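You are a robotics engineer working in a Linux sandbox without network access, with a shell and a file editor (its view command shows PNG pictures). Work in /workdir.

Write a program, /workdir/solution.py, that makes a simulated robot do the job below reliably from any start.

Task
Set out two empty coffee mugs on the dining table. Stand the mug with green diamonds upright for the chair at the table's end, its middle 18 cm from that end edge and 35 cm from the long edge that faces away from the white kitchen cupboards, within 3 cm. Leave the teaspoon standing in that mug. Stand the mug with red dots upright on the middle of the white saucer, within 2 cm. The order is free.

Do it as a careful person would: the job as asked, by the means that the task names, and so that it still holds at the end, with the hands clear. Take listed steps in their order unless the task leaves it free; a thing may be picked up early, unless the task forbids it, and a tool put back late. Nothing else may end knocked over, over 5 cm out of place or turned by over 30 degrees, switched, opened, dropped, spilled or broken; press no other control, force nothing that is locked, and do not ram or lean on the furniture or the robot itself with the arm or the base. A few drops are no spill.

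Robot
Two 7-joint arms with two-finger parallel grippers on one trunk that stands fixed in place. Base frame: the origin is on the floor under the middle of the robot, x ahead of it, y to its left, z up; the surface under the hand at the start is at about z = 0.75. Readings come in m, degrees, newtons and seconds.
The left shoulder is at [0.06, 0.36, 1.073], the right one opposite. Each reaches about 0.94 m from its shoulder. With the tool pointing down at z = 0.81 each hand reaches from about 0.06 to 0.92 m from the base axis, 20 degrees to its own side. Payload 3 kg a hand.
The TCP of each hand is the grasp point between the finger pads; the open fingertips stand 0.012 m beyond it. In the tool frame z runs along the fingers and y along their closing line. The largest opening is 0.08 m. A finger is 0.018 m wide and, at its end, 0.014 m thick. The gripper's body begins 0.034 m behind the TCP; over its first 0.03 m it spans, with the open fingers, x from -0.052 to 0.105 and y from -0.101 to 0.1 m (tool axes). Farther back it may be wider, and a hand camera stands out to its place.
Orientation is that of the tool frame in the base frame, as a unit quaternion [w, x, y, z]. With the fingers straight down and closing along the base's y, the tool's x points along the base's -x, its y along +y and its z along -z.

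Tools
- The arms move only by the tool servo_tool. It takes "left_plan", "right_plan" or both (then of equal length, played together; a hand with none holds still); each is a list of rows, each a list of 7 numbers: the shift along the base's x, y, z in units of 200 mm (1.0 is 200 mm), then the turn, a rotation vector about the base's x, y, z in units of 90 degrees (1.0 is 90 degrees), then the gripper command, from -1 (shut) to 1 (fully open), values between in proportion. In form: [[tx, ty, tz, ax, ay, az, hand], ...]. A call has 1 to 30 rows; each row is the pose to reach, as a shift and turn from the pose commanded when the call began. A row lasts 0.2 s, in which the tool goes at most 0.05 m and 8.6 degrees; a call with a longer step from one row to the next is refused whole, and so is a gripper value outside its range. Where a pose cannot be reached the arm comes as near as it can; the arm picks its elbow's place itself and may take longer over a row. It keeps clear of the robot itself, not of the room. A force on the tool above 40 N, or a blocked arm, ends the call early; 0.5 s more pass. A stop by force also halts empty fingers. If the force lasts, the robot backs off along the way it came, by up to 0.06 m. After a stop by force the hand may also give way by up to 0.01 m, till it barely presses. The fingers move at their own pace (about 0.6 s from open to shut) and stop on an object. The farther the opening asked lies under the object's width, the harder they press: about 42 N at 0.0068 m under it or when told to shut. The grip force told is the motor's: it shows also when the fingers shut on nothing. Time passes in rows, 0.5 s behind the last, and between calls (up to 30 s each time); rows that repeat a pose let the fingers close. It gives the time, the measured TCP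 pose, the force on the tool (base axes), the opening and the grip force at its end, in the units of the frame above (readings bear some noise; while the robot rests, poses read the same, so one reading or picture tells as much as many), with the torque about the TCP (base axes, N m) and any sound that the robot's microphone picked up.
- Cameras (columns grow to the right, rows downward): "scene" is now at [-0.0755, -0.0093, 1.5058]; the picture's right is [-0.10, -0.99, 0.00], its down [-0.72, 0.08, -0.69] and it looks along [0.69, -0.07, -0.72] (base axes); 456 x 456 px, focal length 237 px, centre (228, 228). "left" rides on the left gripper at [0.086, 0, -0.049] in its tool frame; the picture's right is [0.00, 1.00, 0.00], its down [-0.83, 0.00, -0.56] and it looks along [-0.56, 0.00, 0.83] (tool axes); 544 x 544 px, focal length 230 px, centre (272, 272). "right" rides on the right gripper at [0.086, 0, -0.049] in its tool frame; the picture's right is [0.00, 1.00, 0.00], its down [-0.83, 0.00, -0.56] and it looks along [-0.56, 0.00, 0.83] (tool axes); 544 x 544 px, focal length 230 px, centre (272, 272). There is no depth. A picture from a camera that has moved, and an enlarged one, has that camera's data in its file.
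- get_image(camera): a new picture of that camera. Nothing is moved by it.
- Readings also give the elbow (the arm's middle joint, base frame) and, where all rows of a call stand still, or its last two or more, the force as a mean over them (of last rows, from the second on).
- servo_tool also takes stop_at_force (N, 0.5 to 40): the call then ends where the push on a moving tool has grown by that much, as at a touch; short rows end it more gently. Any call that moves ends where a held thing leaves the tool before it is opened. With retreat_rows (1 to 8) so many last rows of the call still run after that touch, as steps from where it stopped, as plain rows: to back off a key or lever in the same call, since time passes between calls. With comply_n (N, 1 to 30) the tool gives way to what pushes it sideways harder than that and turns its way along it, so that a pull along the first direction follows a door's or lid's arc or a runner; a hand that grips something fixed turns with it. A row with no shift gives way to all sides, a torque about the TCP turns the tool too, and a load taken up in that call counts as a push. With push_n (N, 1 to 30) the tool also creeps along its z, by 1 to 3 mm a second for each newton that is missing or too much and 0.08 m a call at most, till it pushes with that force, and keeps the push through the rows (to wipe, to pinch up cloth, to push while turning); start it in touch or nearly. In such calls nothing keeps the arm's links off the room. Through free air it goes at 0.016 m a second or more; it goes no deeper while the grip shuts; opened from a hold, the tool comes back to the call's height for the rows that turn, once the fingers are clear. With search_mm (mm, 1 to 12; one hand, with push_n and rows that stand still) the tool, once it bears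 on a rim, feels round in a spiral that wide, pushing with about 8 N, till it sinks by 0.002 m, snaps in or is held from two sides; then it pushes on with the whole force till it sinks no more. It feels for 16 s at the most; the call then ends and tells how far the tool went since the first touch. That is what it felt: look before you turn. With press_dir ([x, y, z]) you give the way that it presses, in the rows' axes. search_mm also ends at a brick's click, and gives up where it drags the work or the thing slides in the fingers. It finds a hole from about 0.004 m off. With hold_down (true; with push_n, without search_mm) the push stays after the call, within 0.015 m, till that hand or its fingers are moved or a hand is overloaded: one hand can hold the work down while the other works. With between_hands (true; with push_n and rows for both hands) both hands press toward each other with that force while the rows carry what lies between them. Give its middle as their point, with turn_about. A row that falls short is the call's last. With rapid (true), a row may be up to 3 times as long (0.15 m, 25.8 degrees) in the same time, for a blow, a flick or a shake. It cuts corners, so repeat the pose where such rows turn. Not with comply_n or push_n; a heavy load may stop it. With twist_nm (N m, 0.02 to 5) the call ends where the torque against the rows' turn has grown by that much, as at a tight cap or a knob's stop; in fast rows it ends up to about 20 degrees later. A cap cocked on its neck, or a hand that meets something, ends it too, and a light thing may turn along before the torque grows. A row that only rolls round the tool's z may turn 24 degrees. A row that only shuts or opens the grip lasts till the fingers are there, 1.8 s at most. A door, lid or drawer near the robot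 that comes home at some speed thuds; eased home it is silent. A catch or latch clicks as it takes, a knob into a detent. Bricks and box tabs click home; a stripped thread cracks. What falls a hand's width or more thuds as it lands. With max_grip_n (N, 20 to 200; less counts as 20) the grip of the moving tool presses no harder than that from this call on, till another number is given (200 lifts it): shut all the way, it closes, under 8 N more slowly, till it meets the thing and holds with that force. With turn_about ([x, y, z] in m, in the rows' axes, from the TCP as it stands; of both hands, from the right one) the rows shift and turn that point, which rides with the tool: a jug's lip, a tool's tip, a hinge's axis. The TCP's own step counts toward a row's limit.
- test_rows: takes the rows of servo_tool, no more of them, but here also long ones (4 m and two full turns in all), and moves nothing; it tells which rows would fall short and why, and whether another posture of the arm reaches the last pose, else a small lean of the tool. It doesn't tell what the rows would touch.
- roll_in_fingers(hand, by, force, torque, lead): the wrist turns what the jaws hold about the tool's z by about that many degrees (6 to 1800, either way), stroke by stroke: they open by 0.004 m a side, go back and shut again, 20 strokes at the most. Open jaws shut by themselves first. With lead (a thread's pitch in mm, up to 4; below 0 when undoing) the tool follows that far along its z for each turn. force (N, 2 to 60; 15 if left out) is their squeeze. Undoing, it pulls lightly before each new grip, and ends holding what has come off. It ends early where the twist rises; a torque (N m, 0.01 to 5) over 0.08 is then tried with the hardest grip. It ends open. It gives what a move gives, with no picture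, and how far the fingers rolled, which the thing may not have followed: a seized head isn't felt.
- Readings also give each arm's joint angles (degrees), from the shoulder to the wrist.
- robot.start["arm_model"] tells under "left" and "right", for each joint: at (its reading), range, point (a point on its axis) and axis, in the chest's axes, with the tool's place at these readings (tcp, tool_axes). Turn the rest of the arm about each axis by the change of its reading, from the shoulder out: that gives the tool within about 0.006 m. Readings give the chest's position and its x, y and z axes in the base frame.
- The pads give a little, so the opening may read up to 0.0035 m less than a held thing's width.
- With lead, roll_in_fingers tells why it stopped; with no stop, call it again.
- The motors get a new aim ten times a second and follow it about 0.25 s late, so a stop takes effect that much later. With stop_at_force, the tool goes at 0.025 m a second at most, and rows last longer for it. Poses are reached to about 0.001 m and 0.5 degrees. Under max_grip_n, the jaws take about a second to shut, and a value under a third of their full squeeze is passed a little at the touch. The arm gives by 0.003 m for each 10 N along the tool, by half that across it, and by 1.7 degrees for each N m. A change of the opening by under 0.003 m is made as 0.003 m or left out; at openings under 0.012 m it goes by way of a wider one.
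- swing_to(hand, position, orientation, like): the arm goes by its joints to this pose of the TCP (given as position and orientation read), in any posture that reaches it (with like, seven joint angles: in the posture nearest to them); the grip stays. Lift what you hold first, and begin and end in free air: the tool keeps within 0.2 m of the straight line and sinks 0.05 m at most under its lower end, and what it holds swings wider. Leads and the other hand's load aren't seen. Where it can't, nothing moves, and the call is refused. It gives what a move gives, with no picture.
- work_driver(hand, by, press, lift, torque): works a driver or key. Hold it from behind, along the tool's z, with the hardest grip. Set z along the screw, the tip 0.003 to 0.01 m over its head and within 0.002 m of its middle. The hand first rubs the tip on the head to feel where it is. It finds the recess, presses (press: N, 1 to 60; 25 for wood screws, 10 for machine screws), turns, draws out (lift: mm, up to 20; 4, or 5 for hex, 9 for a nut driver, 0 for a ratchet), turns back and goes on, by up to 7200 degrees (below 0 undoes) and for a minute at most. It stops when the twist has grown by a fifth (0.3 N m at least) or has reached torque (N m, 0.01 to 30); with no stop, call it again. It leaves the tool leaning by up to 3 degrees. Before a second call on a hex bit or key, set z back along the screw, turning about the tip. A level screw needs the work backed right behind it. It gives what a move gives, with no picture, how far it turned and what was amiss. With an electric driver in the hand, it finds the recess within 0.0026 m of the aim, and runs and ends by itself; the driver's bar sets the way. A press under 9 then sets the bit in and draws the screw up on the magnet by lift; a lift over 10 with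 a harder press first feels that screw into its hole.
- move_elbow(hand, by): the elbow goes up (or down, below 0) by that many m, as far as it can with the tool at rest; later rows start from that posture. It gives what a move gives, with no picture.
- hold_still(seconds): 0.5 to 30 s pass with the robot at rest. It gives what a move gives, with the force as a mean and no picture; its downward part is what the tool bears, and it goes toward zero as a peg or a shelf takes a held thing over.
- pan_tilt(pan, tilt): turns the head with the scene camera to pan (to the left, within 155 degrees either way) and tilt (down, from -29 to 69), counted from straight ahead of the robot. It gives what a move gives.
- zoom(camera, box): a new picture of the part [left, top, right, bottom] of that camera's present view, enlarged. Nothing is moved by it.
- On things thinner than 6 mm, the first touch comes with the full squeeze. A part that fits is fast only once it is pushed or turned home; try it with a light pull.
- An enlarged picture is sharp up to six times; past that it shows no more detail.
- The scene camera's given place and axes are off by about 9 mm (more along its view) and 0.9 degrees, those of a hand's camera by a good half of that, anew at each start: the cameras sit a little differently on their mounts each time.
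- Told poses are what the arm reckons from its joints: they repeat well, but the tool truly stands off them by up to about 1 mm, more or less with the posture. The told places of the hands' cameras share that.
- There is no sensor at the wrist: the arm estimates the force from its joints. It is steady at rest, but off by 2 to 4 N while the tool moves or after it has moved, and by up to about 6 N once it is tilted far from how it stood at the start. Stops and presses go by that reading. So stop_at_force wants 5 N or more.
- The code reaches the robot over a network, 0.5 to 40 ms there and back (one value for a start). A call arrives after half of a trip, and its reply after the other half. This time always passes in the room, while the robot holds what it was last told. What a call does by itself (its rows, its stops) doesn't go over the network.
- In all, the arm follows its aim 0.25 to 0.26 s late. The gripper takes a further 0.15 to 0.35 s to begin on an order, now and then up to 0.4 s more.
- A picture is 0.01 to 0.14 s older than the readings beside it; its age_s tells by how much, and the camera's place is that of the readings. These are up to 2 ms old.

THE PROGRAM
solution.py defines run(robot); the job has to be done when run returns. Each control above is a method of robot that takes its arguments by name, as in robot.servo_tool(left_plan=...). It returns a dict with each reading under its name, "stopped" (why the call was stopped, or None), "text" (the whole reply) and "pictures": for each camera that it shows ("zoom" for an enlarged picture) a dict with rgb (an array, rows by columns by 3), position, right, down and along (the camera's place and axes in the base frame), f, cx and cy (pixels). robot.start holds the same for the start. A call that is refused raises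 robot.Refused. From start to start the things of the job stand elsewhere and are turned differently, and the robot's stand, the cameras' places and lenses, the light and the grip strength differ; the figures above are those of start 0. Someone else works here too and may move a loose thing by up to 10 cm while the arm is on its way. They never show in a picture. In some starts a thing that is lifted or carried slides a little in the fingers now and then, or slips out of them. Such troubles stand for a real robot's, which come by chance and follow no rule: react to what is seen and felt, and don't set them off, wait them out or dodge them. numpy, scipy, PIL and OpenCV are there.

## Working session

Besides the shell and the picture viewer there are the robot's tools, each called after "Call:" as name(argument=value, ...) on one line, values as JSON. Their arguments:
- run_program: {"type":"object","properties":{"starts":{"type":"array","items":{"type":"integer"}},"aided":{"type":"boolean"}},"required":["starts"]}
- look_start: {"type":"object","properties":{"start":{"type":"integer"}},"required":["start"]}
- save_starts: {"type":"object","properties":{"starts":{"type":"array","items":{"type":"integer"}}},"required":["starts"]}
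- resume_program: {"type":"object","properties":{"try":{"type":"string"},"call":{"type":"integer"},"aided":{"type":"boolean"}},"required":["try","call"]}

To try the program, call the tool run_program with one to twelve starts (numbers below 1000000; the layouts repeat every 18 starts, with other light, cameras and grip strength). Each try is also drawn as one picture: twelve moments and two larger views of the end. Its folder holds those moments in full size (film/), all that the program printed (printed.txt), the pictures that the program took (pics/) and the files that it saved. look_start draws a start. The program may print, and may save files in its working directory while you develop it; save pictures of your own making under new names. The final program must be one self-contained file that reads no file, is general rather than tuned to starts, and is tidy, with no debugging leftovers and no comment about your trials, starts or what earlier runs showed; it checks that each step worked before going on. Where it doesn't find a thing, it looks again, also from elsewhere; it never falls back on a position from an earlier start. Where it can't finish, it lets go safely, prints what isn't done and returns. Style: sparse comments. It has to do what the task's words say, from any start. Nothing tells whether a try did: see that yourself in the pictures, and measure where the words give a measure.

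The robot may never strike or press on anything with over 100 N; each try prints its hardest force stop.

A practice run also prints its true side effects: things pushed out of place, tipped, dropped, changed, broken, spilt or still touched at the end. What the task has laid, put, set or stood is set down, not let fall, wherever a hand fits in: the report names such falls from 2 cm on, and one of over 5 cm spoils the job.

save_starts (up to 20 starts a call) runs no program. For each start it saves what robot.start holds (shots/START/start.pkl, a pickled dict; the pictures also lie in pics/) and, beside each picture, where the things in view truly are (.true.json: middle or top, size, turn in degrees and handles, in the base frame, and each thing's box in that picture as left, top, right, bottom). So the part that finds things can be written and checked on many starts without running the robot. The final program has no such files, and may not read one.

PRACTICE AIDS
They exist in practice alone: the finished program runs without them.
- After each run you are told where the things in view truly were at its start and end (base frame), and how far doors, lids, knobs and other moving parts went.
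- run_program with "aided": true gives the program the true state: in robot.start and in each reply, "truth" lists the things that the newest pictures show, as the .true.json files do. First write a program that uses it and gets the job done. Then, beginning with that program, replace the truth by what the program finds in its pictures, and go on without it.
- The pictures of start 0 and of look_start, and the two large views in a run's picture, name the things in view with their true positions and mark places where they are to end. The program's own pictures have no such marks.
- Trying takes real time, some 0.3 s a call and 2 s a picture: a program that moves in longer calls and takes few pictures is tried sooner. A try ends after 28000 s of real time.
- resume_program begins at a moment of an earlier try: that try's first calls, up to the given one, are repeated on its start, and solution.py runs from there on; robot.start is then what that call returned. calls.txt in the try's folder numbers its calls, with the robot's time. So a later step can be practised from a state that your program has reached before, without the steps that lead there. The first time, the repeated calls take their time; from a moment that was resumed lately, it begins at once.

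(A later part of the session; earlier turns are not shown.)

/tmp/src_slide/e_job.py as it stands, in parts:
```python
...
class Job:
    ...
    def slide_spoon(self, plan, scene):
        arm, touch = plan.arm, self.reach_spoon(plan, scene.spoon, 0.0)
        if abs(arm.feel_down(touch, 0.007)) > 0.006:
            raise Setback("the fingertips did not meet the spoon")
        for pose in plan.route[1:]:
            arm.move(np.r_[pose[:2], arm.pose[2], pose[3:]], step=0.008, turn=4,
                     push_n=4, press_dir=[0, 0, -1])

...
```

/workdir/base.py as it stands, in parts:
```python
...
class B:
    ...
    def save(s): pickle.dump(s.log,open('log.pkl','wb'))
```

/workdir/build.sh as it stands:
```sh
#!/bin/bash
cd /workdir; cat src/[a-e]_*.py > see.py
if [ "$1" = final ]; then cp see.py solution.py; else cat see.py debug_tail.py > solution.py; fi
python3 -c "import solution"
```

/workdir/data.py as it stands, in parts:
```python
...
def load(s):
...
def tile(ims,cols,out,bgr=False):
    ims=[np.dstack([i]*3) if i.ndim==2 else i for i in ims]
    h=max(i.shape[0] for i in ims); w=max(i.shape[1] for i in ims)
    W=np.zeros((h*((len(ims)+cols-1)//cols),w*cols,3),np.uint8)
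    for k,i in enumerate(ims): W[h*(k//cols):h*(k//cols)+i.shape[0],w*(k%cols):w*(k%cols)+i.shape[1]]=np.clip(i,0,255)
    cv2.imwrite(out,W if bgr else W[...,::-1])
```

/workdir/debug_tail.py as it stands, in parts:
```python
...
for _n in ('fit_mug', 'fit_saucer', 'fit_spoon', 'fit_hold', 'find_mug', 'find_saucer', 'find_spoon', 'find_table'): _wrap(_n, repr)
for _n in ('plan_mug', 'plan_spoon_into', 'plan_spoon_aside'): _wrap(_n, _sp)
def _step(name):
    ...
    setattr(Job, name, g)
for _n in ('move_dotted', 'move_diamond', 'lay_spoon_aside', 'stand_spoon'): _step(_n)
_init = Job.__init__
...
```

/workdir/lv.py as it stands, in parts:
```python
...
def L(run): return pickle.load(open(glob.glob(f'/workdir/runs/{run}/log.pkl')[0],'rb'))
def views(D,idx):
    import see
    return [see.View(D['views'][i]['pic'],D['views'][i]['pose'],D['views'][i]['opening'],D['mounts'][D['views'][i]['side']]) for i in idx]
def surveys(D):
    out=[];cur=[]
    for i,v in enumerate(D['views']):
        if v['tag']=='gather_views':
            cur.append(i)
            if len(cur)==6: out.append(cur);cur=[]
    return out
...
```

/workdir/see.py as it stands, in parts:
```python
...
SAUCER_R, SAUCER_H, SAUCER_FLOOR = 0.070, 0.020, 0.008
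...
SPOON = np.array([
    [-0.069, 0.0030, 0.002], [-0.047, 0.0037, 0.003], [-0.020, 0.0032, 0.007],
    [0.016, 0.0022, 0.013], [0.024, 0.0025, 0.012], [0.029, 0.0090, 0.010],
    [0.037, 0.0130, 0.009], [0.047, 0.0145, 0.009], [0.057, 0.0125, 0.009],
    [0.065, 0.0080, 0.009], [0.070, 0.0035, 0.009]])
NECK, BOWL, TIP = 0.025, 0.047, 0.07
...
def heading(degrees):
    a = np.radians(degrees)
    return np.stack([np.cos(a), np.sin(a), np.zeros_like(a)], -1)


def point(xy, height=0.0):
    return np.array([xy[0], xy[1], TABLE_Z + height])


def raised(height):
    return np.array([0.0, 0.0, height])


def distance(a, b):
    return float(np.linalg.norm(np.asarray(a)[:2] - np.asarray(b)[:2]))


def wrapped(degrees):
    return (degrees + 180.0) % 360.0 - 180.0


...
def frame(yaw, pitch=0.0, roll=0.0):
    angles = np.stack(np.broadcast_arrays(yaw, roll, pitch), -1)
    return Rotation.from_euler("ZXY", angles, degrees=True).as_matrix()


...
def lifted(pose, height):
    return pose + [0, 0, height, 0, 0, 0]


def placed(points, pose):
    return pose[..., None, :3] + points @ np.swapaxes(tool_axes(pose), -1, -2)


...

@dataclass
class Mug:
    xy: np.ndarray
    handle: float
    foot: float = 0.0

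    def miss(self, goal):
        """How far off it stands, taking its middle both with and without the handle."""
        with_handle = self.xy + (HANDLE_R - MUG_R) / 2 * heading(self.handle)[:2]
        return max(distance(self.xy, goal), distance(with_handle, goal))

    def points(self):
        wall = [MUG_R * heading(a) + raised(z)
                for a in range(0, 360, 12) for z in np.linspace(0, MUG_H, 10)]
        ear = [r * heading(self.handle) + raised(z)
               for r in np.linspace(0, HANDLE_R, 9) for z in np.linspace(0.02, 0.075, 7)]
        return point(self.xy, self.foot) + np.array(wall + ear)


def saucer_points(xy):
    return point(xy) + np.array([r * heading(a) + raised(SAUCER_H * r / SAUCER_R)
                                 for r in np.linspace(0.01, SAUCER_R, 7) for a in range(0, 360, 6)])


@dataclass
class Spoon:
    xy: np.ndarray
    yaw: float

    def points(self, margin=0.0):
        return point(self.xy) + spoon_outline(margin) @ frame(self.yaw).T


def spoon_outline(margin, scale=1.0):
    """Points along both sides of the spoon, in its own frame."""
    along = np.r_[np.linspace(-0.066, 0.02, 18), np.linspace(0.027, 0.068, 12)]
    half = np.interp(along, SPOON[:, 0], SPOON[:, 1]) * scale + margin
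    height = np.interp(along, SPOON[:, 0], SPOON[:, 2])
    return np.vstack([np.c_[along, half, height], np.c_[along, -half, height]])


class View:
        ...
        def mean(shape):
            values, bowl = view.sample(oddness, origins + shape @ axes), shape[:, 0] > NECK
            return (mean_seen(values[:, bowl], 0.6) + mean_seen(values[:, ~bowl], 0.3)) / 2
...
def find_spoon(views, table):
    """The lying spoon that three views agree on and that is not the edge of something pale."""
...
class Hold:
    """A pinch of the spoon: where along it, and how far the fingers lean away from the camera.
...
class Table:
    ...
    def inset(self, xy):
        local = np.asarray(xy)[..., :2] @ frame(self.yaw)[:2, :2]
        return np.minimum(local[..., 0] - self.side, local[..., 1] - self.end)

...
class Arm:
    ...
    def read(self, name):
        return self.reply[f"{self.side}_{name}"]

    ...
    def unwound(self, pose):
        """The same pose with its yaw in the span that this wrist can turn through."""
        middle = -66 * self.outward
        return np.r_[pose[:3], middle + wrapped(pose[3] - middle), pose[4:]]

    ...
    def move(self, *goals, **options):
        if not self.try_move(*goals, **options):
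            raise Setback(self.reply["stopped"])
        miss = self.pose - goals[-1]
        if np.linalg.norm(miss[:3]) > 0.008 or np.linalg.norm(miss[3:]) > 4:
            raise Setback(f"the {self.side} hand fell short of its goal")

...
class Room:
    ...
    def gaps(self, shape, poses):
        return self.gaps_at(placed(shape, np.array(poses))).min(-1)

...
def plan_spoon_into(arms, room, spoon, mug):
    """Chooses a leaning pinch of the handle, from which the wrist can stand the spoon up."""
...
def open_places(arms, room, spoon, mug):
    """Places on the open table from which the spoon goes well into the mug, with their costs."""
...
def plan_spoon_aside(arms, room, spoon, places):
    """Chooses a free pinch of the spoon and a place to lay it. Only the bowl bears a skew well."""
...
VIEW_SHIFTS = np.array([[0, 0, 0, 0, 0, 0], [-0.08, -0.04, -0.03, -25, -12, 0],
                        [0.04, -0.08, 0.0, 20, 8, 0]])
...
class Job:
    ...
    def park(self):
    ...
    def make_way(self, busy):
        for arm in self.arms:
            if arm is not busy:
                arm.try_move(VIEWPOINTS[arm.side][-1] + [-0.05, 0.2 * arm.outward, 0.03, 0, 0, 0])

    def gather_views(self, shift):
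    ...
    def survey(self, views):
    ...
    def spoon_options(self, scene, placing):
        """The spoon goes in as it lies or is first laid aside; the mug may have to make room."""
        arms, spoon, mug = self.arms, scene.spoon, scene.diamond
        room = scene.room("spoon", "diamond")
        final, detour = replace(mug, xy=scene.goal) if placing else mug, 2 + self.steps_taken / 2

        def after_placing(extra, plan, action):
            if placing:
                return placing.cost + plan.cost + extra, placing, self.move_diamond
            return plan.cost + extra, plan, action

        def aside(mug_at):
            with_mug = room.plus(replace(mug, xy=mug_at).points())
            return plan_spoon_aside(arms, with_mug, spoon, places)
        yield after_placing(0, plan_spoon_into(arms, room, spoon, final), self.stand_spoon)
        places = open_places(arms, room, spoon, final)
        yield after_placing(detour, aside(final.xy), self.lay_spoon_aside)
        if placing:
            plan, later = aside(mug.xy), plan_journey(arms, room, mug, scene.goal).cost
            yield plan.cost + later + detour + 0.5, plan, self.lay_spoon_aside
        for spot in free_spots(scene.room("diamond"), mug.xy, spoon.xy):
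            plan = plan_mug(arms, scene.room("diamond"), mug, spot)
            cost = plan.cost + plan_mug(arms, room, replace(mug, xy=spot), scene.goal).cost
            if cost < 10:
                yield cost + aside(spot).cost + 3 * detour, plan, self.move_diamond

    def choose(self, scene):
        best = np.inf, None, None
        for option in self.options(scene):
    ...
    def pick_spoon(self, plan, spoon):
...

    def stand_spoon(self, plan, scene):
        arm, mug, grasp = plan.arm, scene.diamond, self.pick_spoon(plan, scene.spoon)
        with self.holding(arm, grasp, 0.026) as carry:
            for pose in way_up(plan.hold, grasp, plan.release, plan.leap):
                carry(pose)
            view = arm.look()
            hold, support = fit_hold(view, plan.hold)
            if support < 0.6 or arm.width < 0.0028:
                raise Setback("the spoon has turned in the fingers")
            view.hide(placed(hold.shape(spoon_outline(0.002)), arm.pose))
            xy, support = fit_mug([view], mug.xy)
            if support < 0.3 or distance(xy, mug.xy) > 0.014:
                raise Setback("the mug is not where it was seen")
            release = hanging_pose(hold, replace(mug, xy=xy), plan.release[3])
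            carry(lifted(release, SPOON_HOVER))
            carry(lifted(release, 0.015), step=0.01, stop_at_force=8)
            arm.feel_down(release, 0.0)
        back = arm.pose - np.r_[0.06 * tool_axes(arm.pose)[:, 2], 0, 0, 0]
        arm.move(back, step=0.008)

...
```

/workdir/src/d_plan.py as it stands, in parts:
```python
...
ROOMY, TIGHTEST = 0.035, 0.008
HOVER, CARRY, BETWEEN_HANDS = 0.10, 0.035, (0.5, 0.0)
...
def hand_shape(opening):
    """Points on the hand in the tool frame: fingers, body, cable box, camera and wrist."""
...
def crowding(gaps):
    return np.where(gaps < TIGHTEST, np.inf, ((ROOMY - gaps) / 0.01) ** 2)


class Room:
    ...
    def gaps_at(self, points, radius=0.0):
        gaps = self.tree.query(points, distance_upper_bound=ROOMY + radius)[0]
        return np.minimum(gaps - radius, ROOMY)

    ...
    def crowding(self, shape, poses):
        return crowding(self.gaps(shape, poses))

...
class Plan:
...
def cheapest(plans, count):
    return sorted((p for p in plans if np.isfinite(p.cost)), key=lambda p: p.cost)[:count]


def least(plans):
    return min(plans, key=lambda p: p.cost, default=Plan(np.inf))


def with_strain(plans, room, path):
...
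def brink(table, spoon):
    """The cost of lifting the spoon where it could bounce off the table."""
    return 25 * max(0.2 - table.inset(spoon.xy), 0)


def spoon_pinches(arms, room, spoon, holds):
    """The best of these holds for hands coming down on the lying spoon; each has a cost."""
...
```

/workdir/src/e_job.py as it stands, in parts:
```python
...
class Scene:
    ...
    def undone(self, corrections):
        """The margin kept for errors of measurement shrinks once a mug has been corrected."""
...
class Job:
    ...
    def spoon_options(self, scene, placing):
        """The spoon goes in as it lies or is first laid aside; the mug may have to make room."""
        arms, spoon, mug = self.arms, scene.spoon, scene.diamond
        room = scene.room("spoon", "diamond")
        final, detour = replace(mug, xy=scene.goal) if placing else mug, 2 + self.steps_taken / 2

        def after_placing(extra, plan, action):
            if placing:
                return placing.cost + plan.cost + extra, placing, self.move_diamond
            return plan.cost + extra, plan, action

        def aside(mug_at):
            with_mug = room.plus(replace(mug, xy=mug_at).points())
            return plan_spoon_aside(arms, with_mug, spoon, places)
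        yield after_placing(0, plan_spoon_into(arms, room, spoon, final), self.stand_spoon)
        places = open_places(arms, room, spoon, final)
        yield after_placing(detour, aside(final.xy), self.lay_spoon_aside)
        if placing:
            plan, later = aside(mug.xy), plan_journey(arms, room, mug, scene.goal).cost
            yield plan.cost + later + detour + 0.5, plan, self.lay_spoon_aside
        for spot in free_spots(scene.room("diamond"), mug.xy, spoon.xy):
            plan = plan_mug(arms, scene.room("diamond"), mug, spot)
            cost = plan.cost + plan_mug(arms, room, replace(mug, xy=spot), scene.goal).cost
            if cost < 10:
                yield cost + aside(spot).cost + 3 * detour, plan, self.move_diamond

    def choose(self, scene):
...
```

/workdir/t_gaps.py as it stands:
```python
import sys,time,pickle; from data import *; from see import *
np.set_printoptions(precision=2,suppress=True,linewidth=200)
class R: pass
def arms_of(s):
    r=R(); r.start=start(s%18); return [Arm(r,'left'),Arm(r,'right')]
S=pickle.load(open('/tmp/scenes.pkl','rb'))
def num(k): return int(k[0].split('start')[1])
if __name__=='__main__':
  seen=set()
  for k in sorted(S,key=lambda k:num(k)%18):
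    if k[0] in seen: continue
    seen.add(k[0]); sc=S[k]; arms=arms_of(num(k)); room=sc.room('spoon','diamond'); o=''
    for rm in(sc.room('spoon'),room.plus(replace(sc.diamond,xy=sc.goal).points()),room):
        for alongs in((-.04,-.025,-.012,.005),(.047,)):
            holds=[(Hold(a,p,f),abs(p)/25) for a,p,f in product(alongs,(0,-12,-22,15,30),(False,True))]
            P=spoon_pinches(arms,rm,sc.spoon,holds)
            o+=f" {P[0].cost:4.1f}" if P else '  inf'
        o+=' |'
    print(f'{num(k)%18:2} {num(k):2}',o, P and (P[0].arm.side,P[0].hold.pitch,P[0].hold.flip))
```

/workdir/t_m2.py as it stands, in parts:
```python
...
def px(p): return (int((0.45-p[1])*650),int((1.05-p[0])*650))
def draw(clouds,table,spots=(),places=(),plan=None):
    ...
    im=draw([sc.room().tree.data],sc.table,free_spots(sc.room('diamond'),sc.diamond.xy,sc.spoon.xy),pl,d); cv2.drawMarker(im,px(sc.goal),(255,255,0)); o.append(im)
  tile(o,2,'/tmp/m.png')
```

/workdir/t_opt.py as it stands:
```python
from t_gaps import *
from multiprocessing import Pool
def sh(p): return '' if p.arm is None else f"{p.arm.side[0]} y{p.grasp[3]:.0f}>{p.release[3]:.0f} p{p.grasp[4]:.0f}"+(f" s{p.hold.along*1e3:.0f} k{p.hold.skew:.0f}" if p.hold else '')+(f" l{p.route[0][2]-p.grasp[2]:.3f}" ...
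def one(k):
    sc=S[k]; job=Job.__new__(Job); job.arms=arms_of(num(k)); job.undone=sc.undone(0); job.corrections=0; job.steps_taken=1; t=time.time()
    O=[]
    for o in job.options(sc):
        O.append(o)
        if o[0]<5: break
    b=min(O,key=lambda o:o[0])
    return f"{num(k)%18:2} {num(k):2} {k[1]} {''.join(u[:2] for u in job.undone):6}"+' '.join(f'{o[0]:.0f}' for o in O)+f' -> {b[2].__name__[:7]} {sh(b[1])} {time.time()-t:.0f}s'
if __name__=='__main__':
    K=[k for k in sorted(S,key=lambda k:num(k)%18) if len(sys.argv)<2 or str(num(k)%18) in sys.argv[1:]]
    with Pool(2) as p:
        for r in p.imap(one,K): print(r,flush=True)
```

```bash
cd /workdir && cat >> src/d_plan.py <<'E'


def pressing_pose(spoon, along, yaw, pitch):
    """The tool's pose with its shut fingertips resting on the spoon."""
    tips = np.array([[-0.009, 0, 0.012], [0.009, 0, 0.012]])
    pose = np.array([0, 0, 0, yaw, pitch, 0.0])
    tips = placed(tips, pose)
    touch = tips[tips[:, 2].argmin()] if pitch else tips.mean(0)
    pose[:3] = point(spoon.xy, np.interp(along, SPOON[:, 0], SPOON[:, 2])) - touch
    pose[:3] += along * heading(spoon.yaw)
    return pose


def plan_spoon_slide(arms, room, spoon):
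    """Chooses a straight slide into the open for a spoon that is too hemmed in to be pinched."""
    hand, slides, plans = hand_shape(0.0), [], []
    tightest = min(room.gaps_at(spoon.points()).min(), TIGHTEST) - 0.002
    for length, bearing in product((0.05, 0.09, 0.14), np.arange(0.0, 360, 22.5)):
        shift = length * heading(bearing)
        end = Spoon(spoon.xy + shift[:2], spoon.yaw)
        swept = np.linspace(spoon.points(), end.points(), 12)
        if room.gaps_at(swept).min() >= tightest and room.table.inset(end.points()).min() > 0.04:
            slides.append((crowding(room.gaps_at(end.points()).min()) + brink(room.table, end)
                           + 200 * (ROOMY - room.gaps_at(end.points(), 0.05).min())
                           + 20 * distance(end.xy, BETWEEN_HANDS), tuple(shift)))
    for along, yaw, pitch in product((BOWL, 0.016, -0.02, -0.05), range(0, 360, 20), (0, -25, 25)):
        press = pressing_pose(spoon, along, yaw, pitch)
        cost = room.crowding(hand, [press])[0] + abs(pitch) / 10 + 3 * (along < NECK)
        for slide_cost, shift in sorted(slides)[:6] if np.isfinite(cost) else []:
            way = np.linspace(0, [*shift, 0, 0, 0], 8)
            total = cost + slide_cost + room.crowding(hand, press + way).max()
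            plans += [Plan(total, arm, arm.unwound(press), arm.unwound(press) + way[-1])
                      for arm in arms]
    return least(with_strain(cheapest(plans, 600), room, lambda p: [
        lifted(p.grasp, 2 * HOVER), p.grasp, p.release]))
E
./build.sh
cat > t_mk.py <<'E'
from t_gaps import *
from lv import *
from multiprocessing import Pool
def one(f):
    r=f.split('/')[-2]; D=L(r); SV=surveys(D); job=Job.__new__(Job); job.table=None
    # a run's first views, with the next set where the run took one
    idx=SV[0]+(SV[1] if SV[1][0]==SV[0][-1]+1 else [])
    return num((r,))%18, job.survey(views(D,idx))
if __name__=='__main__':
    with Pool(2) as p: O=dict(p.map(one,sorted(glob.glob('/workdir/runs/02[01]*/log.pkl'))))
    pickle.dump(O,open('/tmp/first.pkl','wb')); print(sorted(O))
E
python3 t_mk.py
cat > t_rs.py <<'E'
from t_gaps import *
from t_opt import sh
from multiprocessing import Pool
F=pickle.load(open('/tmp/first.pkl','rb'))
def one(l):
    sc0=F[l]; rng=np.random.default_rng(l); arms=arms_of(l); out=[]; n=0
    sc=replace(sc0,dotted=Mug(sc0.saucer,85.,SAUCER_FLOOR),diamond=Mug(sc0.goal,0.))
    room=sc.room('spoon'); wo=sc.room('spoon','diamond')
    holds=[(Hold(a,p,f,s),0) for (a,s),p,f in product([(BOWL,s) for s in range(-45,46,15)]+list(product((0.003,-0.012,-0.025,-0.04),(0,-20,20,-40,40))),(0,-12,-22,15,30),(False,True))]
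    while n<int(sys.argv[1]):
        sp=Spoon(sc0.spoon.xy+rng.uniform(0.04,0.1)*heading(rng.uniform(0,360))[:2],sc0.spoon.yaw+rng.uniform(-20,20))
        if room.gaps_at(sp.points()+raised(0.008)).min()<0.006: continue
        n+=1
        if spoon_pinches(arms,wo,sp,holds): continue
        t=time.time(); p=plan_spoon_slide(arms,room,sp); o=f'  L{l} {sp.xy} {sp.yaw:.0f} gap {room.gaps_at(sp.points()).min()*1e3:.0f} slide {p.cost:.1f} {sh(p)} {time.time()-t:.0f}s'
        if p.arm:
            e=Spoon(sp.xy+(p.release-p.grasp)[:2],sp.yaw); o+=f' then {bool(spoon_pinches(arms,room,e,holds))} {bool(spoon_pinches(arms,wo,e,holds))}'
        out.append(o)
    return f'L{l}: {len(out)}/{n}'+''.join('\n'+o for o in out)
if __name__=='__main__':
    with Pool(2) as p:
        for o in p.imap(one,range(18)): print(o,flush=True)
E
time python3 t_rs.py 16
```

```text
[0, 1, 2, 3, 4, 5, 6, 7, 8, 9, 10, 11, 12, 13, 14, 15, 16, 17]
L0: 1/16
  L0 [0.79 0.02] 282 gap 12 slide 28.4 l y-80>-80 p-25 to[0.72 0.13] leap 0.09 0s then True True
L1: 1/16
  L1 [ 0.74 -0.08] 331 gap 10 slide 23.5 l y20>20 p-25 to[ 0.67 -0.12] leap 0.09 1s then True True
L2: 0/16
L3: 0/16
L4: 1/16
  L4 [ 0.8  -0.07] 112 gap 13 slide inf  0s
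L5: 0/16
L6: 0/16
L7: 0/16
L8: 0/16
L9: 2/16
  L9 [ 0.83 -0.03] 95 gap 21 slide inf  0s
  L9 [0.84 0.03] 92 gap 8 slide 29.9 l y-60>-60 p-25 to[0.8  0.06] leap 0.09 0s then True True
L10: 0/16
L11: 0/16
L12: 1/16
  L12 [ 0.84 -0.02] 86 gap 18 slide 21.0 l y-180>-180 p25 to[0.71 0.03] leap 0.09 0s then True True
L13: 0/16
L14: 0/16
L15: 0/16
L16: 0/16
L17: 0/16
real	1m6.960s
user	2m10.106s
sys	0m0.219s
```

```bash
cd /workdir && python3 - <<'E'
def sub(p,a,b):
    p='src/'+p; s=open(p).read(); assert s.count(a)==1,(p,a,s.count(a)); open(p,'w').write(s.replace(a,b))
s=open('src/d_plan.py').read(); s=s[:s.index('def pressing_pose')]
s+='''@dataclass
class Press:
    """Shut fingertips set on top of the spoon."""
    along: float
    pitch: float
    skew: float
    opening: float = 0.0

    def pose(self, spoon):
        yaw, height = spoon.yaw + self.skew, np.interp(self.along, SPOON[:, 0], SPOON[:, 2]) + 0.002
        lowest = frame(yaw, self.pitch) @ [0.009 * np.sign(self.pitch), 0, -0.012]
        tcp = point(spoon.xy, height) + self.along * heading(spoon.yaw) - lowest
        return np.array([*tcp, yaw, self.pitch, 0])


def open_slides(room, spoon):
    """The best straight shifts of the spoon into the open, with their costs."""
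    tightest, slides = min(room.gaps_at(spoon.points()).min(), TIGHTEST) - 0.002, []
    for length, bearing in product((0.05, 0.09, 0.14), np.arange(0.0, 360, 22.5)):
        shift = length * heading(bearing)
        end = replace(spoon, xy=spoon.xy + shift[:2])
        swept = np.linspace(spoon.points(), end.points(), 12)
        if room.gaps_at(swept).min() >= tightest and room.table.inset(end.points()).min() > 0.04:
            cost = 200 * (ROOMY - room.gaps_at(end.points(), 0.05).min()) + brink(room.table, end)
            slides.append((cost + 20 * distance(end.xy, BETWEEN_HANDS), np.r_[shift, 0, 0, 0]))
    return sorted(slides, key=lambda slide: slide[0])[:8]


def plan_spoon_slide(arms, room, spoon):
    """Chooses a press and a slide for a spoon that is too hemmed in to be pinched."""
    hand, slides, plans = hand_shape(0.0), open_slides(room, spoon), []
    for along, pitch, skew in product(
            (BOWL, 0.016, -0.02, -0.05), (0, -22, 22, 35), range(0, 360, 15)):
        press = Press(along, pitch, skew)
        pose = press.pose(spoon)
        for cost, shift in slides if room.gaps(hand, [pose])[0] >= TIGHTEST else []:
            cost += room.crowding(hand, np.linspace(pose, pose + shift, 8)).max()
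            cost += abs(pitch) / 10 + 3 * (along < NECK)
            plans += [Plan(cost, arm, arm.unwound(pose), arm.unwound(pose) + shift, hold=press)
                      for arm in arms]
    return least(with_strain(cheapest(plans, 800), room, lambda p: [
        lifted(p.grasp, 2 * HOVER), p.grasp, p.release]))
'''
open('src/d_plan.py','w').write(s)
sub('e_job.py','''                yield cost + aside(spot).cost + 3 * detour, plan, self.move_diamond
''','''                yield cost + aside(spot).cost + 3 * detour, plan, self.move_diamond
        plan = plan_spoon_slide(arms, scene.room("spoon"), spoon)
        yield plan.cost + 3 * detour + 5, plan, self.slide_spoon
''')
sub('e_job.py','''    def stand_spoon(self, plan, scene):
''','''    def slide_spoon(self, plan, scene):
        start = self.pick_spoon(plan, scene.spoon)
        plan.arm.move(*[start] * 6, start + plan.release - plan.grasp, step=0.006,
                      push_n=6, press_dir=[0, 0, -1])

    def stand_spoon(self, plan, scene):
''')
s=open('debug_tail.py').read().replace("'lay_spoon_aside', 'stand_spoon')","'lay_spoon_aside', 'stand_spoon', 'slide_spoon')").replace("'plan_spoon_aside')","'plan_spoon_aside', 'plan_spoon_slide')"); open('debug_tail.py','w').write(s)
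E
./build.sh; awk 'length>100' see.py; python3 - <<'E'
import sys; sys.path.insert(0,'/workdir')
from see import *
for p in (0,-22,22,35):
    pr=Press(BOWL,p,30); sp=Spoon(np.array([.7,0]),90.); P=placed(hand_shape(0),pr.pose(sp)); k=P[:,2]<P[:,2].min()+1e-4
    H=hand_shape(0); print(p,P[k].mean(0).round(4), 'non-finger lowest', P[H[:,2]<-0.03][:,2].min().round(3))
E
sed -i 's/<0.006: continue/<0.003: continue/' t_rs.py; time python3 t_rs.py 40 | grep -v " 0/"
```

```text
0 [0.7   0.047 0.761] non-finger lowest 0.807
-22 [0.7   0.047 0.761] non-finger lowest 0.781
22 [0.7   0.047 0.761] non-finger lowest 0.795
35 [0.7   0.047 0.761] non-finger lowest 0.78
L0: 5/40
  L0 [0.79 0.02] 282 gap 12 slide 30.1 l y-33>-33 p-22 s-50 k45 to[0.74 0.08] leap 0.09 0s then True True
  L0 [ 0.82 -0.05] 283 gap 8 slide inf  0s
  L0 [0.83 0.03] 293 gap 1 slide inf  0s
  L0 [ 0.8  -0.04] 299 gap 25 slide inf  0s
  L0 [0.82 0.04] 298 gap 0 slide inf  0s
L1: 1/40
  L1 [ 0.74 -0.08] 331 gap 10 slide 18.2 l y31>31 p0 s-50 k60 to[ 0.66 -0.09] leap 0.09 2s then True True
L3: 9/40
  L3 [ 0.81 -0.02] 87 gap 5 slide 14.1 r y177>177 p35 s47 k90 to[0.68 0.08] leap 0.09 1s then True True
  L3 [ 0.85 -0.06] 86 gap 1 slide inf  0s
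  L3 [0.8  0.02] 83 gap 1 slide 16.6 l y83>83 p22 s16 k0 to[0.67 0.08] leap 0.09 1s then True True
  L3 [ 0.79 -0.01] 78 gap 3 slide 16.3 l y-57>-57 p-22 s47 k225 to[0.72 0.  ] leap 0.09 1s then True True
  L3 [ 0.79 -0.01] 88 gap 2 slide 10.8 l y88>88 p22 s47 k0 to[0.65 0.03] leap 0.09 1s then True True
  L3 [ 0.83 -0.04] 80 gap 0 slide inf  0s
  L3 [ 0.83 -0.03] 76 gap 1 slide inf  0s
  L3 [0.77 0.02] 64 gap 1 slide 9.4 l y4>4 p-22 s-50 k300 to[ 0.63 -0.08] leap 0.09 3s then True True
  L3 [ 0.86 -0.05] 82 gap 1 slide inf  0s
L4: 4/40
  L4 [ 0.8  -0.07] 112 gap 13 slide inf  0s
  L4 [ 0.81 -0.07] 111 gap 6 slide inf  0s
  L4 [ 0.81 -0.02] 103 gap 3 slide 14.2 l y-182>-182 p22 s47 k75 to[0.71 0.02] leap 0.09 1s then True True
  L4 [ 0.81 -0.01] 81 gap 6 slide 18.8 r y171>171 p35 s47 k90 to[ 0.73 -0.  ] leap 0.09 1s then True True
L6: 2/40
  L6 [0.73 0.1 ] 299 gap 2 slide 9.3 l y14>14 p0 s-50 k75 to[0.57 0.09] leap 0.09 2s then True True
  L6 [0.72 0.09] 290 gap 18 slide 8.4 l y-25>-25 p0 s-50 k45 to[0.57 0.08] leap 0.09 3s then True True
L9: 10/40
  L9 [ 0.83 -0.03] 95 gap 21 slide 21.6 r y35>35 p-22 s-20 k300 to[0.77 0.01] leap 0.09 0s then True True
  L9 [ 0.9 -0. ] 95 gap 1 slide inf  0s
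  L9 [0.84 0.09] 58 gap 1 slide 18.8 l y13>13 p-22 s-50 k315 to[ 0.72 -0.05] leap 0.09 1s then True True
  L9 [0.9  0.01] 71 gap 1 slide inf  0s
  L9 [0.84 0.03] 92 gap 8 slide 23.7 l y-43>-43 p-22 s47 k225 to[0.76 0.04] leap 0.09 1s then True True
  L9 [0.83 0.04] 64 gap 5 slide 19.0 r y-26>-26 p-22 s-50 k270 to[ 0.71 -0.1 ] leap 0.09 1s then True True
  L9 [0.86 0.08] 61 gap 1 slide inf  1s
  L9 [0.83 0.04] 78 gap 2 slide 21.0 l y-57>-57 p-22 s47 k225 to[0.78 0.02] leap 0.09 1s then True True
  L9 [0.86 0.07] 71 gap 2 slide inf  0s
  L9 [0.87 0.06] 73 gap 1 slide inf  0s
L10: 1/40
  L10 [ 0.86 -0.09] 289 gap 8 slide inf  0s
L12: 7/40
  L12 [ 0.84 -0.02] 86 gap 18 slide 15.4 l y-169>-169 p35 s47 k105 to[0.71 0.03] leap 0.09 1s then True True
  L12 [ 0.84 -0.02] 84 gap 20 slide 13.4 l y-171>-171 p35 s47 k105 to[0.71 0.03] leap 0.09 1s then True True
  L12 [ 0.86 -0.05] 97 gap 2 slide inf  0s
  L12 [ 0.85 -0.07] 100 gap 10 slide inf  0s
  L12 [0.84 0.  ] 81 gap 1 slide 17.6 l y-174>-174 p35 s16 k105 to[0.71 0.02] leap 0.09 1s then True True
  L12 [0.84 0.02] 79 gap 1 slide 13.8 l y-176>-176 p35 s16 k105 to[ 0.72 -0.02] leap 0.09 1s then True True
  L12 [ 0.83 -0.05] 98 gap 23 slide 17.7 r y38>38 p-22 s-50 k300 to[ 0.75 -0.  ] leap 0.09 1s then True True
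L13: 4/40
  L13 [0.76 0.03] 99 gap 2 slide inf  0s
  L13 [0.74 0.03] 78 gap 11 slide 21.1 r y183>183 p35 s47 k105 to[0.67 0.11] leap 0.09 1s then True True
  L13 [0.72 0.14] 96 gap 5 slide 10.5 l y6>6 p22 s47 k270 to[0.63 0.15] leap 0.09 3s then True True
  L13 [0.74 0.07] 70 gap 1 slide 19.8 l y-95>-95 p-22 s16 k195 to[0.66 0.09] leap 0.09 1s then True True
real	3m9.760s
user	6m4.258s
sys	0m0.173s
```

```bash
cd /workdir && python3 - <<'E'
def sub(p,a,b):
    p='src/'+p; s=open(p).read(); assert s.count(a)==1,(p,a,s.count(a)); open(p,'w').write(s.replace(a,b))
sub('e_job.py','''        plan = plan_spoon_slide(arms, scene.room("spoon"), spoon)
        yield plan.cost + 3 * detour + 5, plan, self.slide_spoon
''','')
sub('e_job.py','''            return plan_spoon_aside(arms, with_mug, spoon, places)
''','''            plan = plan_spoon_aside(arms, with_mug, spoon, places)
            if plan.cost < 20:
                return plan
            slide = plan_spoon_slide(arms, with_mug, spoon)
            return least([plan, replace(slide, cost=slide.cost + detour + 10)])
''')
sub('e_job.py','''        yield after_placing(detour, aside(final.xy), self.lay_spoon_aside)''','''        yield after_placing(detour, aside(final.xy), self.free_spoon)''')
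sub('e_job.py','''detour + 0.5, plan, self.lay_spoon_aside''','''detour + 0.5, plan, self.free_spoon''')
sub('e_job.py','''    def stand_spoon(self, plan, scene):
''','''    def free_spoon(self, plan, scene):
        action = self.slide_spoon if isinstance(plan.hold, Press) else self.lay_spoon_aside
        action(plan, scene)

    def stand_spoon(self, plan, scene):
''')
E
./build.sh
cat > t_rs2.py <<'E'
from t_gaps import *
from t_opt import sh
from multiprocessing import Pool
F=pickle.load(open('/tmp/first.pkl','rb'))
def one(c):
    l,x,y,yaw=c; sc0=F[l]; t=time.time()
    sc=replace(sc0,dotted=Mug(sc0.saucer,85.,SAUCER_FLOOR),diamond=Mug(sc0.goal,0.),spoon=Spoon(np.array([x,y]),yaw))
    job=Job.__new__(Job); job.arms=arms_of(l); job.undone=['spoon']; job.steps_taken=3; job.corrections=0; out=str(c)
    for k in range(5):
        try: cost,p,a=job.choose(sc)
        except Impasse as e: return out+' IMPASSE'
        out+=f'\n   {cost:.0f} {a.__name__} {type(p.hold).__name__} {sh(p)}'; job.steps_taken+=1
        if a.__name__=='move_diamond':
            b=np.degrees(np.arctan2(*(p.grasp[:2]-sc.diamond.xy)[::-1])); turn=p.release[3]-p.grasp[3]
            sc=replace(sc,diamond=Mug(p.release[:2]-0.0365*heading(b+turn)[:2],sc.diamond.handle+turn))
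        elif isinstance(p.hold,Press): sc=replace(sc,spoon=Spoon(sc.spoon.xy+(p.release-p.grasp)[:2],sc.spoon.yaw))
        else: break
        job.undone=sc.undone(0)
    return out+f' {time.time()-t:.0f}s'
if __name__=='__main__':
    C=[(0,.80,-.04,299.),(0,.82,-.05,283.),(4,.80,-.07,112.),(10,.86,-.09,289.),(12,.85,-.07,100.),(12,.817,.085,96.),(9,.83,-.03,95.),(13,.74,.03,78.)]
    with Pool(2) as p:
        for o in p.imap(one,C): print(o,flush=True)
E
time python3 t_rs2.py
```

```text
(0, 0.8, -0.04, 299.0)
   34 move_diamond NoneType r y0>0 p0 l0.035 to[ 0.6  -0.22] leap 0.09
   0 move_dotted NoneType l y5>5 p0 l0.035 to[ 0.58 -0.  ] leap 0.09 45s
(0, 0.82, -0.05, 283.0)
   33 move_diamond NoneType r y-40>-40 p0 l0.035 to[ 0.54 -0.23] leap 0.09
   0 move_dotted NoneType l y5>5 p0 l0.035 to[ 0.58 -0.  ] leap 0.09 47s
(4, 0.8, -0.07, 112.0)
   40 move_diamond NoneType r y0>0 p0 l0.035 to[ 0.59 -0.26] leap 0.09
   0 move_dotted NoneType l y5>5 p0 l0.035 to[ 0.54 -0.02] leap 0.09 25s
(10, 0.86, -0.09, 289.0)
   47 free_spoon Press r y199>199 p35 s-50 k270 to[0.75 0.06] leap 0.09
   0 move_dotted NoneType l y5>5 p0 l0.035 to[ 0.52 -0.01] leap 0.09 23s
(12, 0.85, -0.07, 100.0)
   37 move_diamond NoneType r y0>0 p0 l0.035 to[ 0.56 -0.18] leap 0.09
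   31 free_spoon Press r y55>55 p-22 s-50 k315 to[ 0.78 -0.08] leap 0.09
   10 move_diamond NoneType r y0>0 p0 l0.035 to[ 0.8  -0.19] leap 0.09
   10 free_spoon Hold l y-80>-240 p-12 s47 k0 l0.018 to[ 0.66 -0.04] leap 0.09 116s
(12, 0.817, 0.085, 96.0)
   24 free_spoon Hold l y-84>-240 p-22 s-40 k0 l0.043 to[0.62 0.03] leap 0.09 63s
(9, 0.83, -0.03, 95.0)
   35 move_diamond NoneType r y0>0 p0 l0.035 to[ 0.56 -0.14] leap 0.09
   0 move_dotted NoneType l y5>5 p0 l0.035 to[0.62 0.05] leap 0.09 27s
(13, 0.74, 0.03, 78.0)
   34 free_spoon Press l y78>78 p35 s47 k0 to[0.65 0.17] leap 0.09
   0 move_dotted NoneType l y5>5 p0 l0.035 to[0.49 0.02] leap 0.09 27s
real	3m7.835s
user	6m9.932s
sys	0m0.382s
```

```bash
cd /workdir && sed -i 's/Mug(sc0.saucer,85.,SAUCER_FLOOR),diamond=Mug(sc0.goal,0.)/Mug(sc0.saucer-[0,.006],85.,SAUCER_FLOOR),diamond=Mug(sc0.goal-[.005,0],0.)/; s/(12,.85,-.07,100.),(12,.817,.085,96.),//' t_rs2.py && time python3 t_rs2.py
```

```text
(0, 0.8, -0.04, 299.0)
   34 move_diamond NoneType r y0>0 p0 l0.035 to[ 0.6  -0.22] leap 0.09
   28 free_spoon Press r y74>74 p-22 s47 k135 to[ 0.76 -0.14] leap 0.09
   25 free_spoon Press r y74>74 p0 s47 k135 to[ 0.74 -0.19] leap 0.09
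   26 free_spoon Press r y179>179 p0 s47 k240 to[ 0.78 -0.16] leap 0.09
   27 free_spoon Press r y179>179 p0 s47 k240 to[ 0.74 -0.19] leap 0.09 449s
(0, 0.82, -0.05, 283.0)
   33 move_diamond NoneType r y-40>-40 p0 l0.035 to[ 0.54 -0.23] leap 0.09
   27 free_spoon Press r y58>58 p-22 s47 k135 to[ 0.75 -0.13] leap 0.09
   25 free_spoon Press r y-62>-62 p0 s47 k15 to[ 0.73 -0.18] leap 0.09
   26 free_spoon Press r y-62>-62 p0 s47 k15 to[ 0.75 -0.13] leap 0.09
   27 free_spoon Press r y-62>-62 p0 s47 k15 to[ 0.73 -0.18] leap 0.09 506s
Still running in the background as job /tmp/bash_jobs.1000/4012e548b5e2 (pid 9479).
```

Call:
resume_program(try="028_start354", call=153, aided=true)

```text
start 354: the program ran to its end; ended at 697 s after 122 calls; force stops 0; side effects: none; picture: runs/031_start354/film.png
truly, at the start (base frame, m): diamond mug middle [0.512, -0.206, 0.794], turned 0.0 degrees; east half dining table top top [1.01, 0.3, 0.75], turned -90.0 degrees; teaspoon middle [0.79, 0.002, 0.757], turned 99.0 degrees; dotted mug middle [0.723, 0.155, 0.794], turned 90.0 degrees; saucer middle [0.521, 0.23, 0.761], turned 119.0 degrees
truly, at the end (base frame, m): diamond mug middle [0.812, -0.221, 0.794], turned -5.0 degrees; east half dining table top top [1.01, 0.3, 0.75], turned -90.0 degrees; teaspoon middle [0.791, -0.191, 0.823], turned -78.0 degrees; dotted mug middle [0.526, 0.236, 0.802], turned 82.0 degrees; saucer middle [0.521, 0.23, 0.761], turned 119.0 degrees
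truly, parts that move: kitchen scale tare button slides from 0 (shut) to 2 (open) mm: -0 at the start, -0 to -0 on the way, -0 at the end; candle lighter gas slider slides from 0 (shut) to 12 (open) mm: 0 at the start, 0 to 0 on the way, 0 at the end; soda maker head slides from 0 (shut) to 52 (open) mm: 0.2 at the start, 0.2 to 0.2 on the way, 0.2 at the end; candle lighter igniter slides from 0 (shut) to 3 (open) mm: -0 at the start, -0 to -0 on the way, -0 at the end
slide 23l; lay_s 3r; stand 2r; Done.
```

```bash
cd /workdir && tail -22 /tmp/bash_jobs.1000/4012e548b5e2/stdout; cat > t_rs3.py <<'E'
from t_m2 import *
from t_opt import sh
F=pickle.load(open('/tmp/first.pkl','rb')); o=[]
for l,d,s,yaw in ((0,(.6,-.22),(.737,-.10),299.),(0,(.6,-.22),(.717,-.15),299.)):
    sc0=F[l]; sc=replace(sc0,dotted=Mug(sc0.saucer-[0,.006],85.,SAUCER_FLOOR),diamond=Mug(np.array(d),0.),spoon=Spoon(np.array(s),yaw)); arms=arms_of(l)
    room=sc.room('spoon','diamond'); final=Mug(sc.goal,0.); pl=open_places(arms,room,sc.spoon,final)
    print(len(pl),[(p.xy,p.yaw,round(c,1)) for p,c in pl[:8]])
    p=plan_spoon_aside(arms,sc.room('spoon'),sc.spoon,pl); print(p.cost,sh(p)); print('into here',plan_spoon_into(arms,room,sc.spoon,sc.diamond).cost)
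    im=draw([sc.room().tree.data],sc.table,(),pl,p); cv2.drawMarker(im,px(sc.goal),(255,255,0)); o.append(im)
tile(o,2,'/tmp/m.png')
E
python3 t_rs3.py
```

```text
   27 free_spoon Press r y179>179 p0 s47 k240 to[ 0.74 -0.19] leap 0.09 449s
(0, 0.82, -0.05, 283.0)
   33 move_diamond NoneType r y-40>-40 p0 l0.035 to[ 0.54 -0.23] leap 0.09
   27 free_spoon Press r y58>58 p-22 s47 k135 to[ 0.75 -0.13] leap 0.09
   25 free_spoon Press r y-62>-62 p0 s47 k15 to[ 0.73 -0.18] leap 0.09
   26 free_spoon Press r y-62>-62 p0 s47 k15 to[ 0.75 -0.13] leap 0.09
   27 free_spoon Press r y-62>-62 p0 s47 k15 to[ 0.73 -0.18] leap 0.09 506s
(4, 0.8, -0.07, 112.0)
   40 move_diamond NoneType r y0>0 p0 l0.035 to[ 0.6  -0.26] leap 0.09
   35 free_spoon Press r y82>82 p-22 s-50 k330 to[ 0.74 -0.15] leap 0.09
   14 move_diamond NoneType r y0>30 p0 l0.035 to[ 0.73 -0.2 ] leap 0.09
   12 free_spoon Hold r y-53>80 p0 s47 k15 l0.018 to[ 0.55 -0.29] leap 0.09 150s
(10, 0.86, -0.09, 289.0)
   47 free_spoon Press r y199>199 p35 s-50 k270 to[0.75 0.06] leap 0.09
   7 free_spoon Hold l y-71>-60 p0 s-40 k0 l0.018 to[ 0.62 -0.17] leap 0.09 48s
(9, 0.83, -0.03, 95.0)
   35 move_diamond NoneType r y0>0 p0 l0.035 to[ 0.55 -0.14] leap 0.09
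   30 free_spoon Press r y65>65 p-22 s-50 k330 to[ 0.74 -0.18] leap 0.09
   9 free_spoon Hold r y65>-60 p0 s47 k-30 l0.018 to[ 0.7  -0.24] leap 0.09 133s
(13, 0.74, 0.03, 78.0)
   34 free_spoon Press l y78>78 p35 s47 k0 to[0.65 0.17] leap 0.09
   12 free_spoon Hold l y78>-60 p0 s47 k0 l0.018 to[ 0.54 -0.24] leap 0.09 75s
29 [(array([0.52, 0.2 ]), np.float64(300.0), np.float64(8.9)), (array([ 0.64, -0.2 ]), np.float64(300.0), np.float64(14.4)), (array([0.64, 0.24]), np.float64(180.0), np.float64(16.7)), (array([0.64, 0.24]), np.float64(140.0), np.float64(17.8)), (array([0.64, 0.2 ]), np.float64(180.0), np.float64(18.0)), (array([0.68, 0.24]), np.float64(100.0), np.float64(18.5)), (array([0.64, 0.16]), np.float64(180.0), np.float64(19.0)), (array([0.72, 0.24]), np.float64(100.0), np.float64(20.0))]
35.04821898370099 r y-61>-60 p15 s3 k0 l0.125 to[0.52 0.2 ] leap 0.09
into here 13.172039789373544
29 [(array([0.52, 0.2 ]), np.float64(300.0), np.float64(9.0)), (array([ 0.64, -0.2 ]), np.float64(300.0), np.float64(14.2)), (array([0.64, 0.24]), np.float64(180.0), np.float64(16.8)), (array([0.64, 0.24]), np.float64(140.0), np.float64(17.9)), (array([0.64, 0.2 ]), np.float64(180.0), np.float64(18.2)), (array([0.68, 0.24]), np.float64(100.0), np.float64(18.6)), (array([0.64, 0.16]), np.float64(180.0), np.float64(19.1)), (array([0.72, 0.24]), np.float64(100.0), np.float64(20.1))]
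39.444407840367624 r y-31>-60 p0 s47 k30 l0.125 to[0.54 0.16] leap 0.09
into here 8.730601331471973
```

View /tmp/m.png

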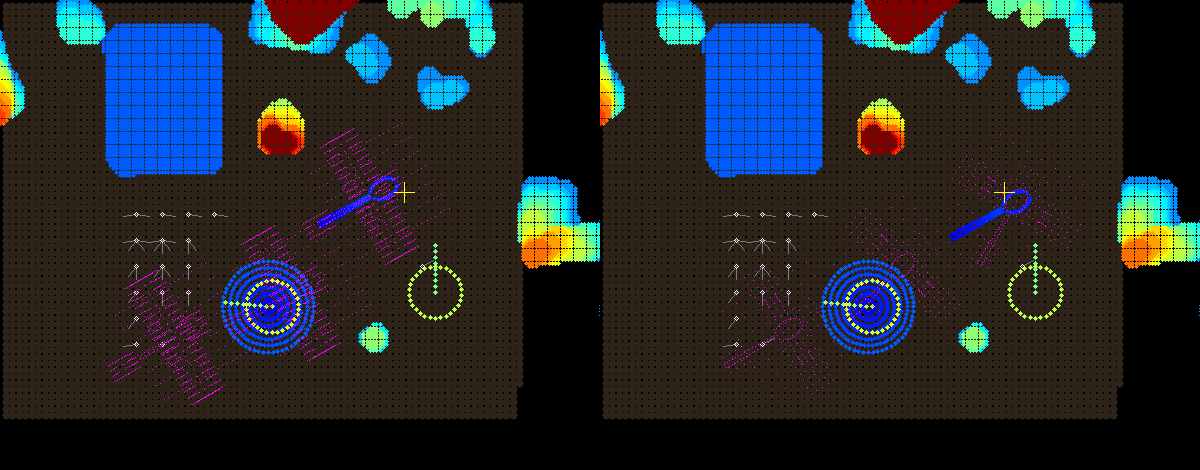

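```bash
cd /workdir && python3 - <<'E'
def sub(p,a,b):
    p='src/'+p; s=open(p).read(); assert s.count(a)==1,(p,a,s.count(a)); open(p,'w').write(s.replace(a,b))
sub('e_job.py','''            if plan.cost < 20:
                return plan
            slide = plan_spoon_slide(arms, with_mug, spoon)
            return least([plan, replace(slide, cost=slide.cost + detour + 10)])
''','''            if np.isinf(plan.cost):
                plan = plan_spoon_slide(arms, with_mug, spoon)
                plan.cost += 2 * detour + 10
            return plan
''')
E
./build.sh; sed -i 's/C=\[.*/C=[(0,.80,-.04,299.),(0,.82,-.05,283.),(4,.80,-.07,112.),(12,.85,-.07,100.)]/' t_rs2.py;  time python3 t_rs2.py
```

```text
(0, 0.8, -0.04, 299.0)
   37 move_diamond NoneType r y0>0 p0 l0.035 to[ 0.6  -0.22] leap 0.09
   32 free_spoon Press r y74>74 p-22 s47 k135 to[ 0.76 -0.14] leap 0.09
   37 move_diamond NoneType r y-20>-50 p0 l0.035 to[0.61 0.18] leap 0.09
   23 free_spoon Hold r y-61>-60 p-12 s47 k0 l0.018 to[ 0.66 -0.24] leap 0.09 253s
(0, 0.82, -0.05, 283.0)
   37 move_diamond NoneType r y-40>-40 p0 l0.035 to[ 0.54 -0.23] leap 0.09
   31 free_spoon Press r y58>58 p-22 s47 k135 to[ 0.75 -0.13] leap 0.09
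   37 move_diamond NoneType l y-40>-100 p0 l0.035 to[0.53 0.28] leap 0.09
   24 free_spoon Hold r y-62>-60 p-12 s47 k15 l0.018 to[ 0.66 -0.24] leap 0.09 289s
(4, 0.8, -0.07, 112.0)
   44 move_diamond NoneType r y0>0 p0 l0.035 to[ 0.6  -0.26] leap 0.09
   39 free_spoon Press r y82>82 p-22 s-50 k330 to[ 0.74 -0.15] leap 0.09
   14 move_diamond NoneType r y0>30 p0 l0.035 to[ 0.73 -0.2 ] leap 0.09
   12 free_spoon Hold r y-53>80 p0 s47 k15 l0.018 to[ 0.55 -0.29] leap 0.09 145s
(12, 0.85, -0.07, 100.0)
   40 move_diamond NoneType r y0>0 p0 l0.035 to[ 0.56 -0.18] leap 0.09
   35 free_spoon Press r y55>55 p-22 s-50 k315 to[ 0.78 -0.08] leap 0.09
   10 move_diamond NoneType r y0>0 p0 l0.035 to[ 0.8  -0.19] leap 0.09
   10 free_spoon Hold l y-80>-240 p-12 s47 k0 l0.018 to[ 0.66 -0.04] leap 0.09 107s
real	6m38.686s
user	13m7.255s
sys	0m0.541s
```

```bash
cd /workdir && cat > /tmp/exp.py <<'E'

def run(robot):
    np.set_printoptions(precision=3,suppress=True)
    job=Job(robot); job.park(); V=job.gather_views(VIEW_SHIFTS[0]); sc=job.survey(V); P=Press; sp=sc.spoon
    for along,pitch in ((-0.05,-22),(BOWL,35),(0.016,22),(-0.02,-22),(-0.05,0),(BOWL,-22),(-0.05,35),(0.016,0)):
        globals()['Press']=lambda a,p,s: P(along,pitch,s)
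        plan=plan_spoon_slide(job.arms,sc.room('spoon'),sp)
        if not plan.arm: print(along,pitch,'no plan'); continue
        job.make_way(plan.arm); sc.spoon=sp
        try: job.slide_spoon(plan,sc)
        except Setback as e: print('setback',e)
        F=plan.arm.read('ft_force'); job.park(); V=job.gather_views(VIEW_SHIFTS[0]); new=find_spoon(V,sc.table)
        print(along,pitch,plan.arm.side,'skew',plan.hold.skew,'want',(plan.release-plan.grasp)[:2],'got',new.xy-sp.xy,round(wrapped(new.yaw-sp.yaw)),F); sp=new
E
cat see.py /tmp/exp.py > solution.py
```

```text
(no output)
```

Call:
resume_program(try="028_start354", call=153, aided=true)

```text
start 354: the program ran to its end; ended at 805 s after 198 calls; force stops 0; side effects: none; picture: runs/032_start354/film.png
truly, at the start (base frame, m): diamond mug middle [0.512, -0.206, 0.794], turned 0.0 degrees; east half dining table top top [1.01, 0.3, 0.75], turned -90.0 degrees; teaspoon middle [0.79, 0.002, 0.757], turned 99.0 degrees; dotted mug middle [0.723, 0.155, 0.794], turned 90.0 degrees; saucer middle [0.521, 0.23, 0.761], turned 119.0 degrees
truly, at the end (base frame, m): diamond mug middle [0.813, -0.221, 0.794], turned -3.0 degrees; east half dining table top top [1.01, 0.3, 0.75], turned -90.0 degrees; teaspoon middle [0.655, -0.026, 0.757], turned 95.0 degrees; dotted mug middle [0.526, 0.236, 0.802], turned 82.0 degrees; saucer middle [0.521, 0.23, 0.761], turned 119.0 degrees
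truly, parts that move: kitchen scale tare button slides from 0 (shut) to 2 (open) mm: -0 at the start, -0 to -0 on the way, -0 at the end; candle lighter gas slider slides from 0 (shut) to 12 (open) mm: 0 at the start, 0 to 0 on the way, 0 at the end; soda maker head slides from 0 (shut) to 52 (open) mm: 0.2 at the start, 0.2 to 0.2 on the way, 0.2 at the end; candle lighter igniter slides from 0 (shut) to 3 (open) mm: -0 at the start, -0 to -0 on the way, -0 at the end
-0.05 -22 left skew 240 want [-0.099 -0.099] got [-0.1   -0.097] -2 [2.0, -0.7, 6.5]
setback the spoon is not where it was seen
0.047 35 right skew 180 want [-0.083  0.034] got [0. 0.] 0 [1.8, -0.4, 0.3]
0.016 22 right skew 30 want [-0.083  0.034] got [-0.079  0.037] 1 [3.1, -0.1, 6.5]
-0.02 -22 right skew 30 want [ 0.   -0.05] got [-0.003 -0.043] -2 [1.4, 1.8, 5.0]
-0.05 0 right skew 30 want [0.019 0.046] got [0.018 0.044] 0 [-0.4, 0.2, 6.4]
0.047 -22 right skew 30 want [ 0.   -0.05] got [-0.   -0.05] -2 [2.6, 1.2, 6.7]
-0.05 35 right skew 15 want [0.   0.05] got [0.001 0.051] 0 [0.1, 0.1, 4.1]
0.016 0 right skew 30 want [ 0.   -0.05] got [-0.001 -0.05 ] 0 [-0.2, 2.2, 6.6]
```

```bash
cd /workdir && ./build.sh && python3 - <<'E'
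import glob,numpy as np,json
from PIL import Image
F=sorted(glob.glob('runs/032_start354/pics/*.png'))
low=[f for f in F if 'scene' not in f and json.load(open(f[:-4]+'.json')).get('position',[0,0,9])[2]<1.02]
print([f.split('/')[-1] for f in low])
A=[np.array(Image.open(f).convert('RGB').resize((450,450))) for f in low[:6]]
Image.fromarray(np.vstack([np.hstack(A[:3]),np.hstack(A[3:6])])).save('/tmp/m.png')
E
```

```text
['196_left.png', '198_left.png', '223_right.png', '243_right.png', '245_right.png', '269_right.png', '271_right.png', '293_right.png', '295_right.png', '319_right.png', '321_right.png', '343_right.png', '345_right.png', '369_right.png', '371_right.png']
```

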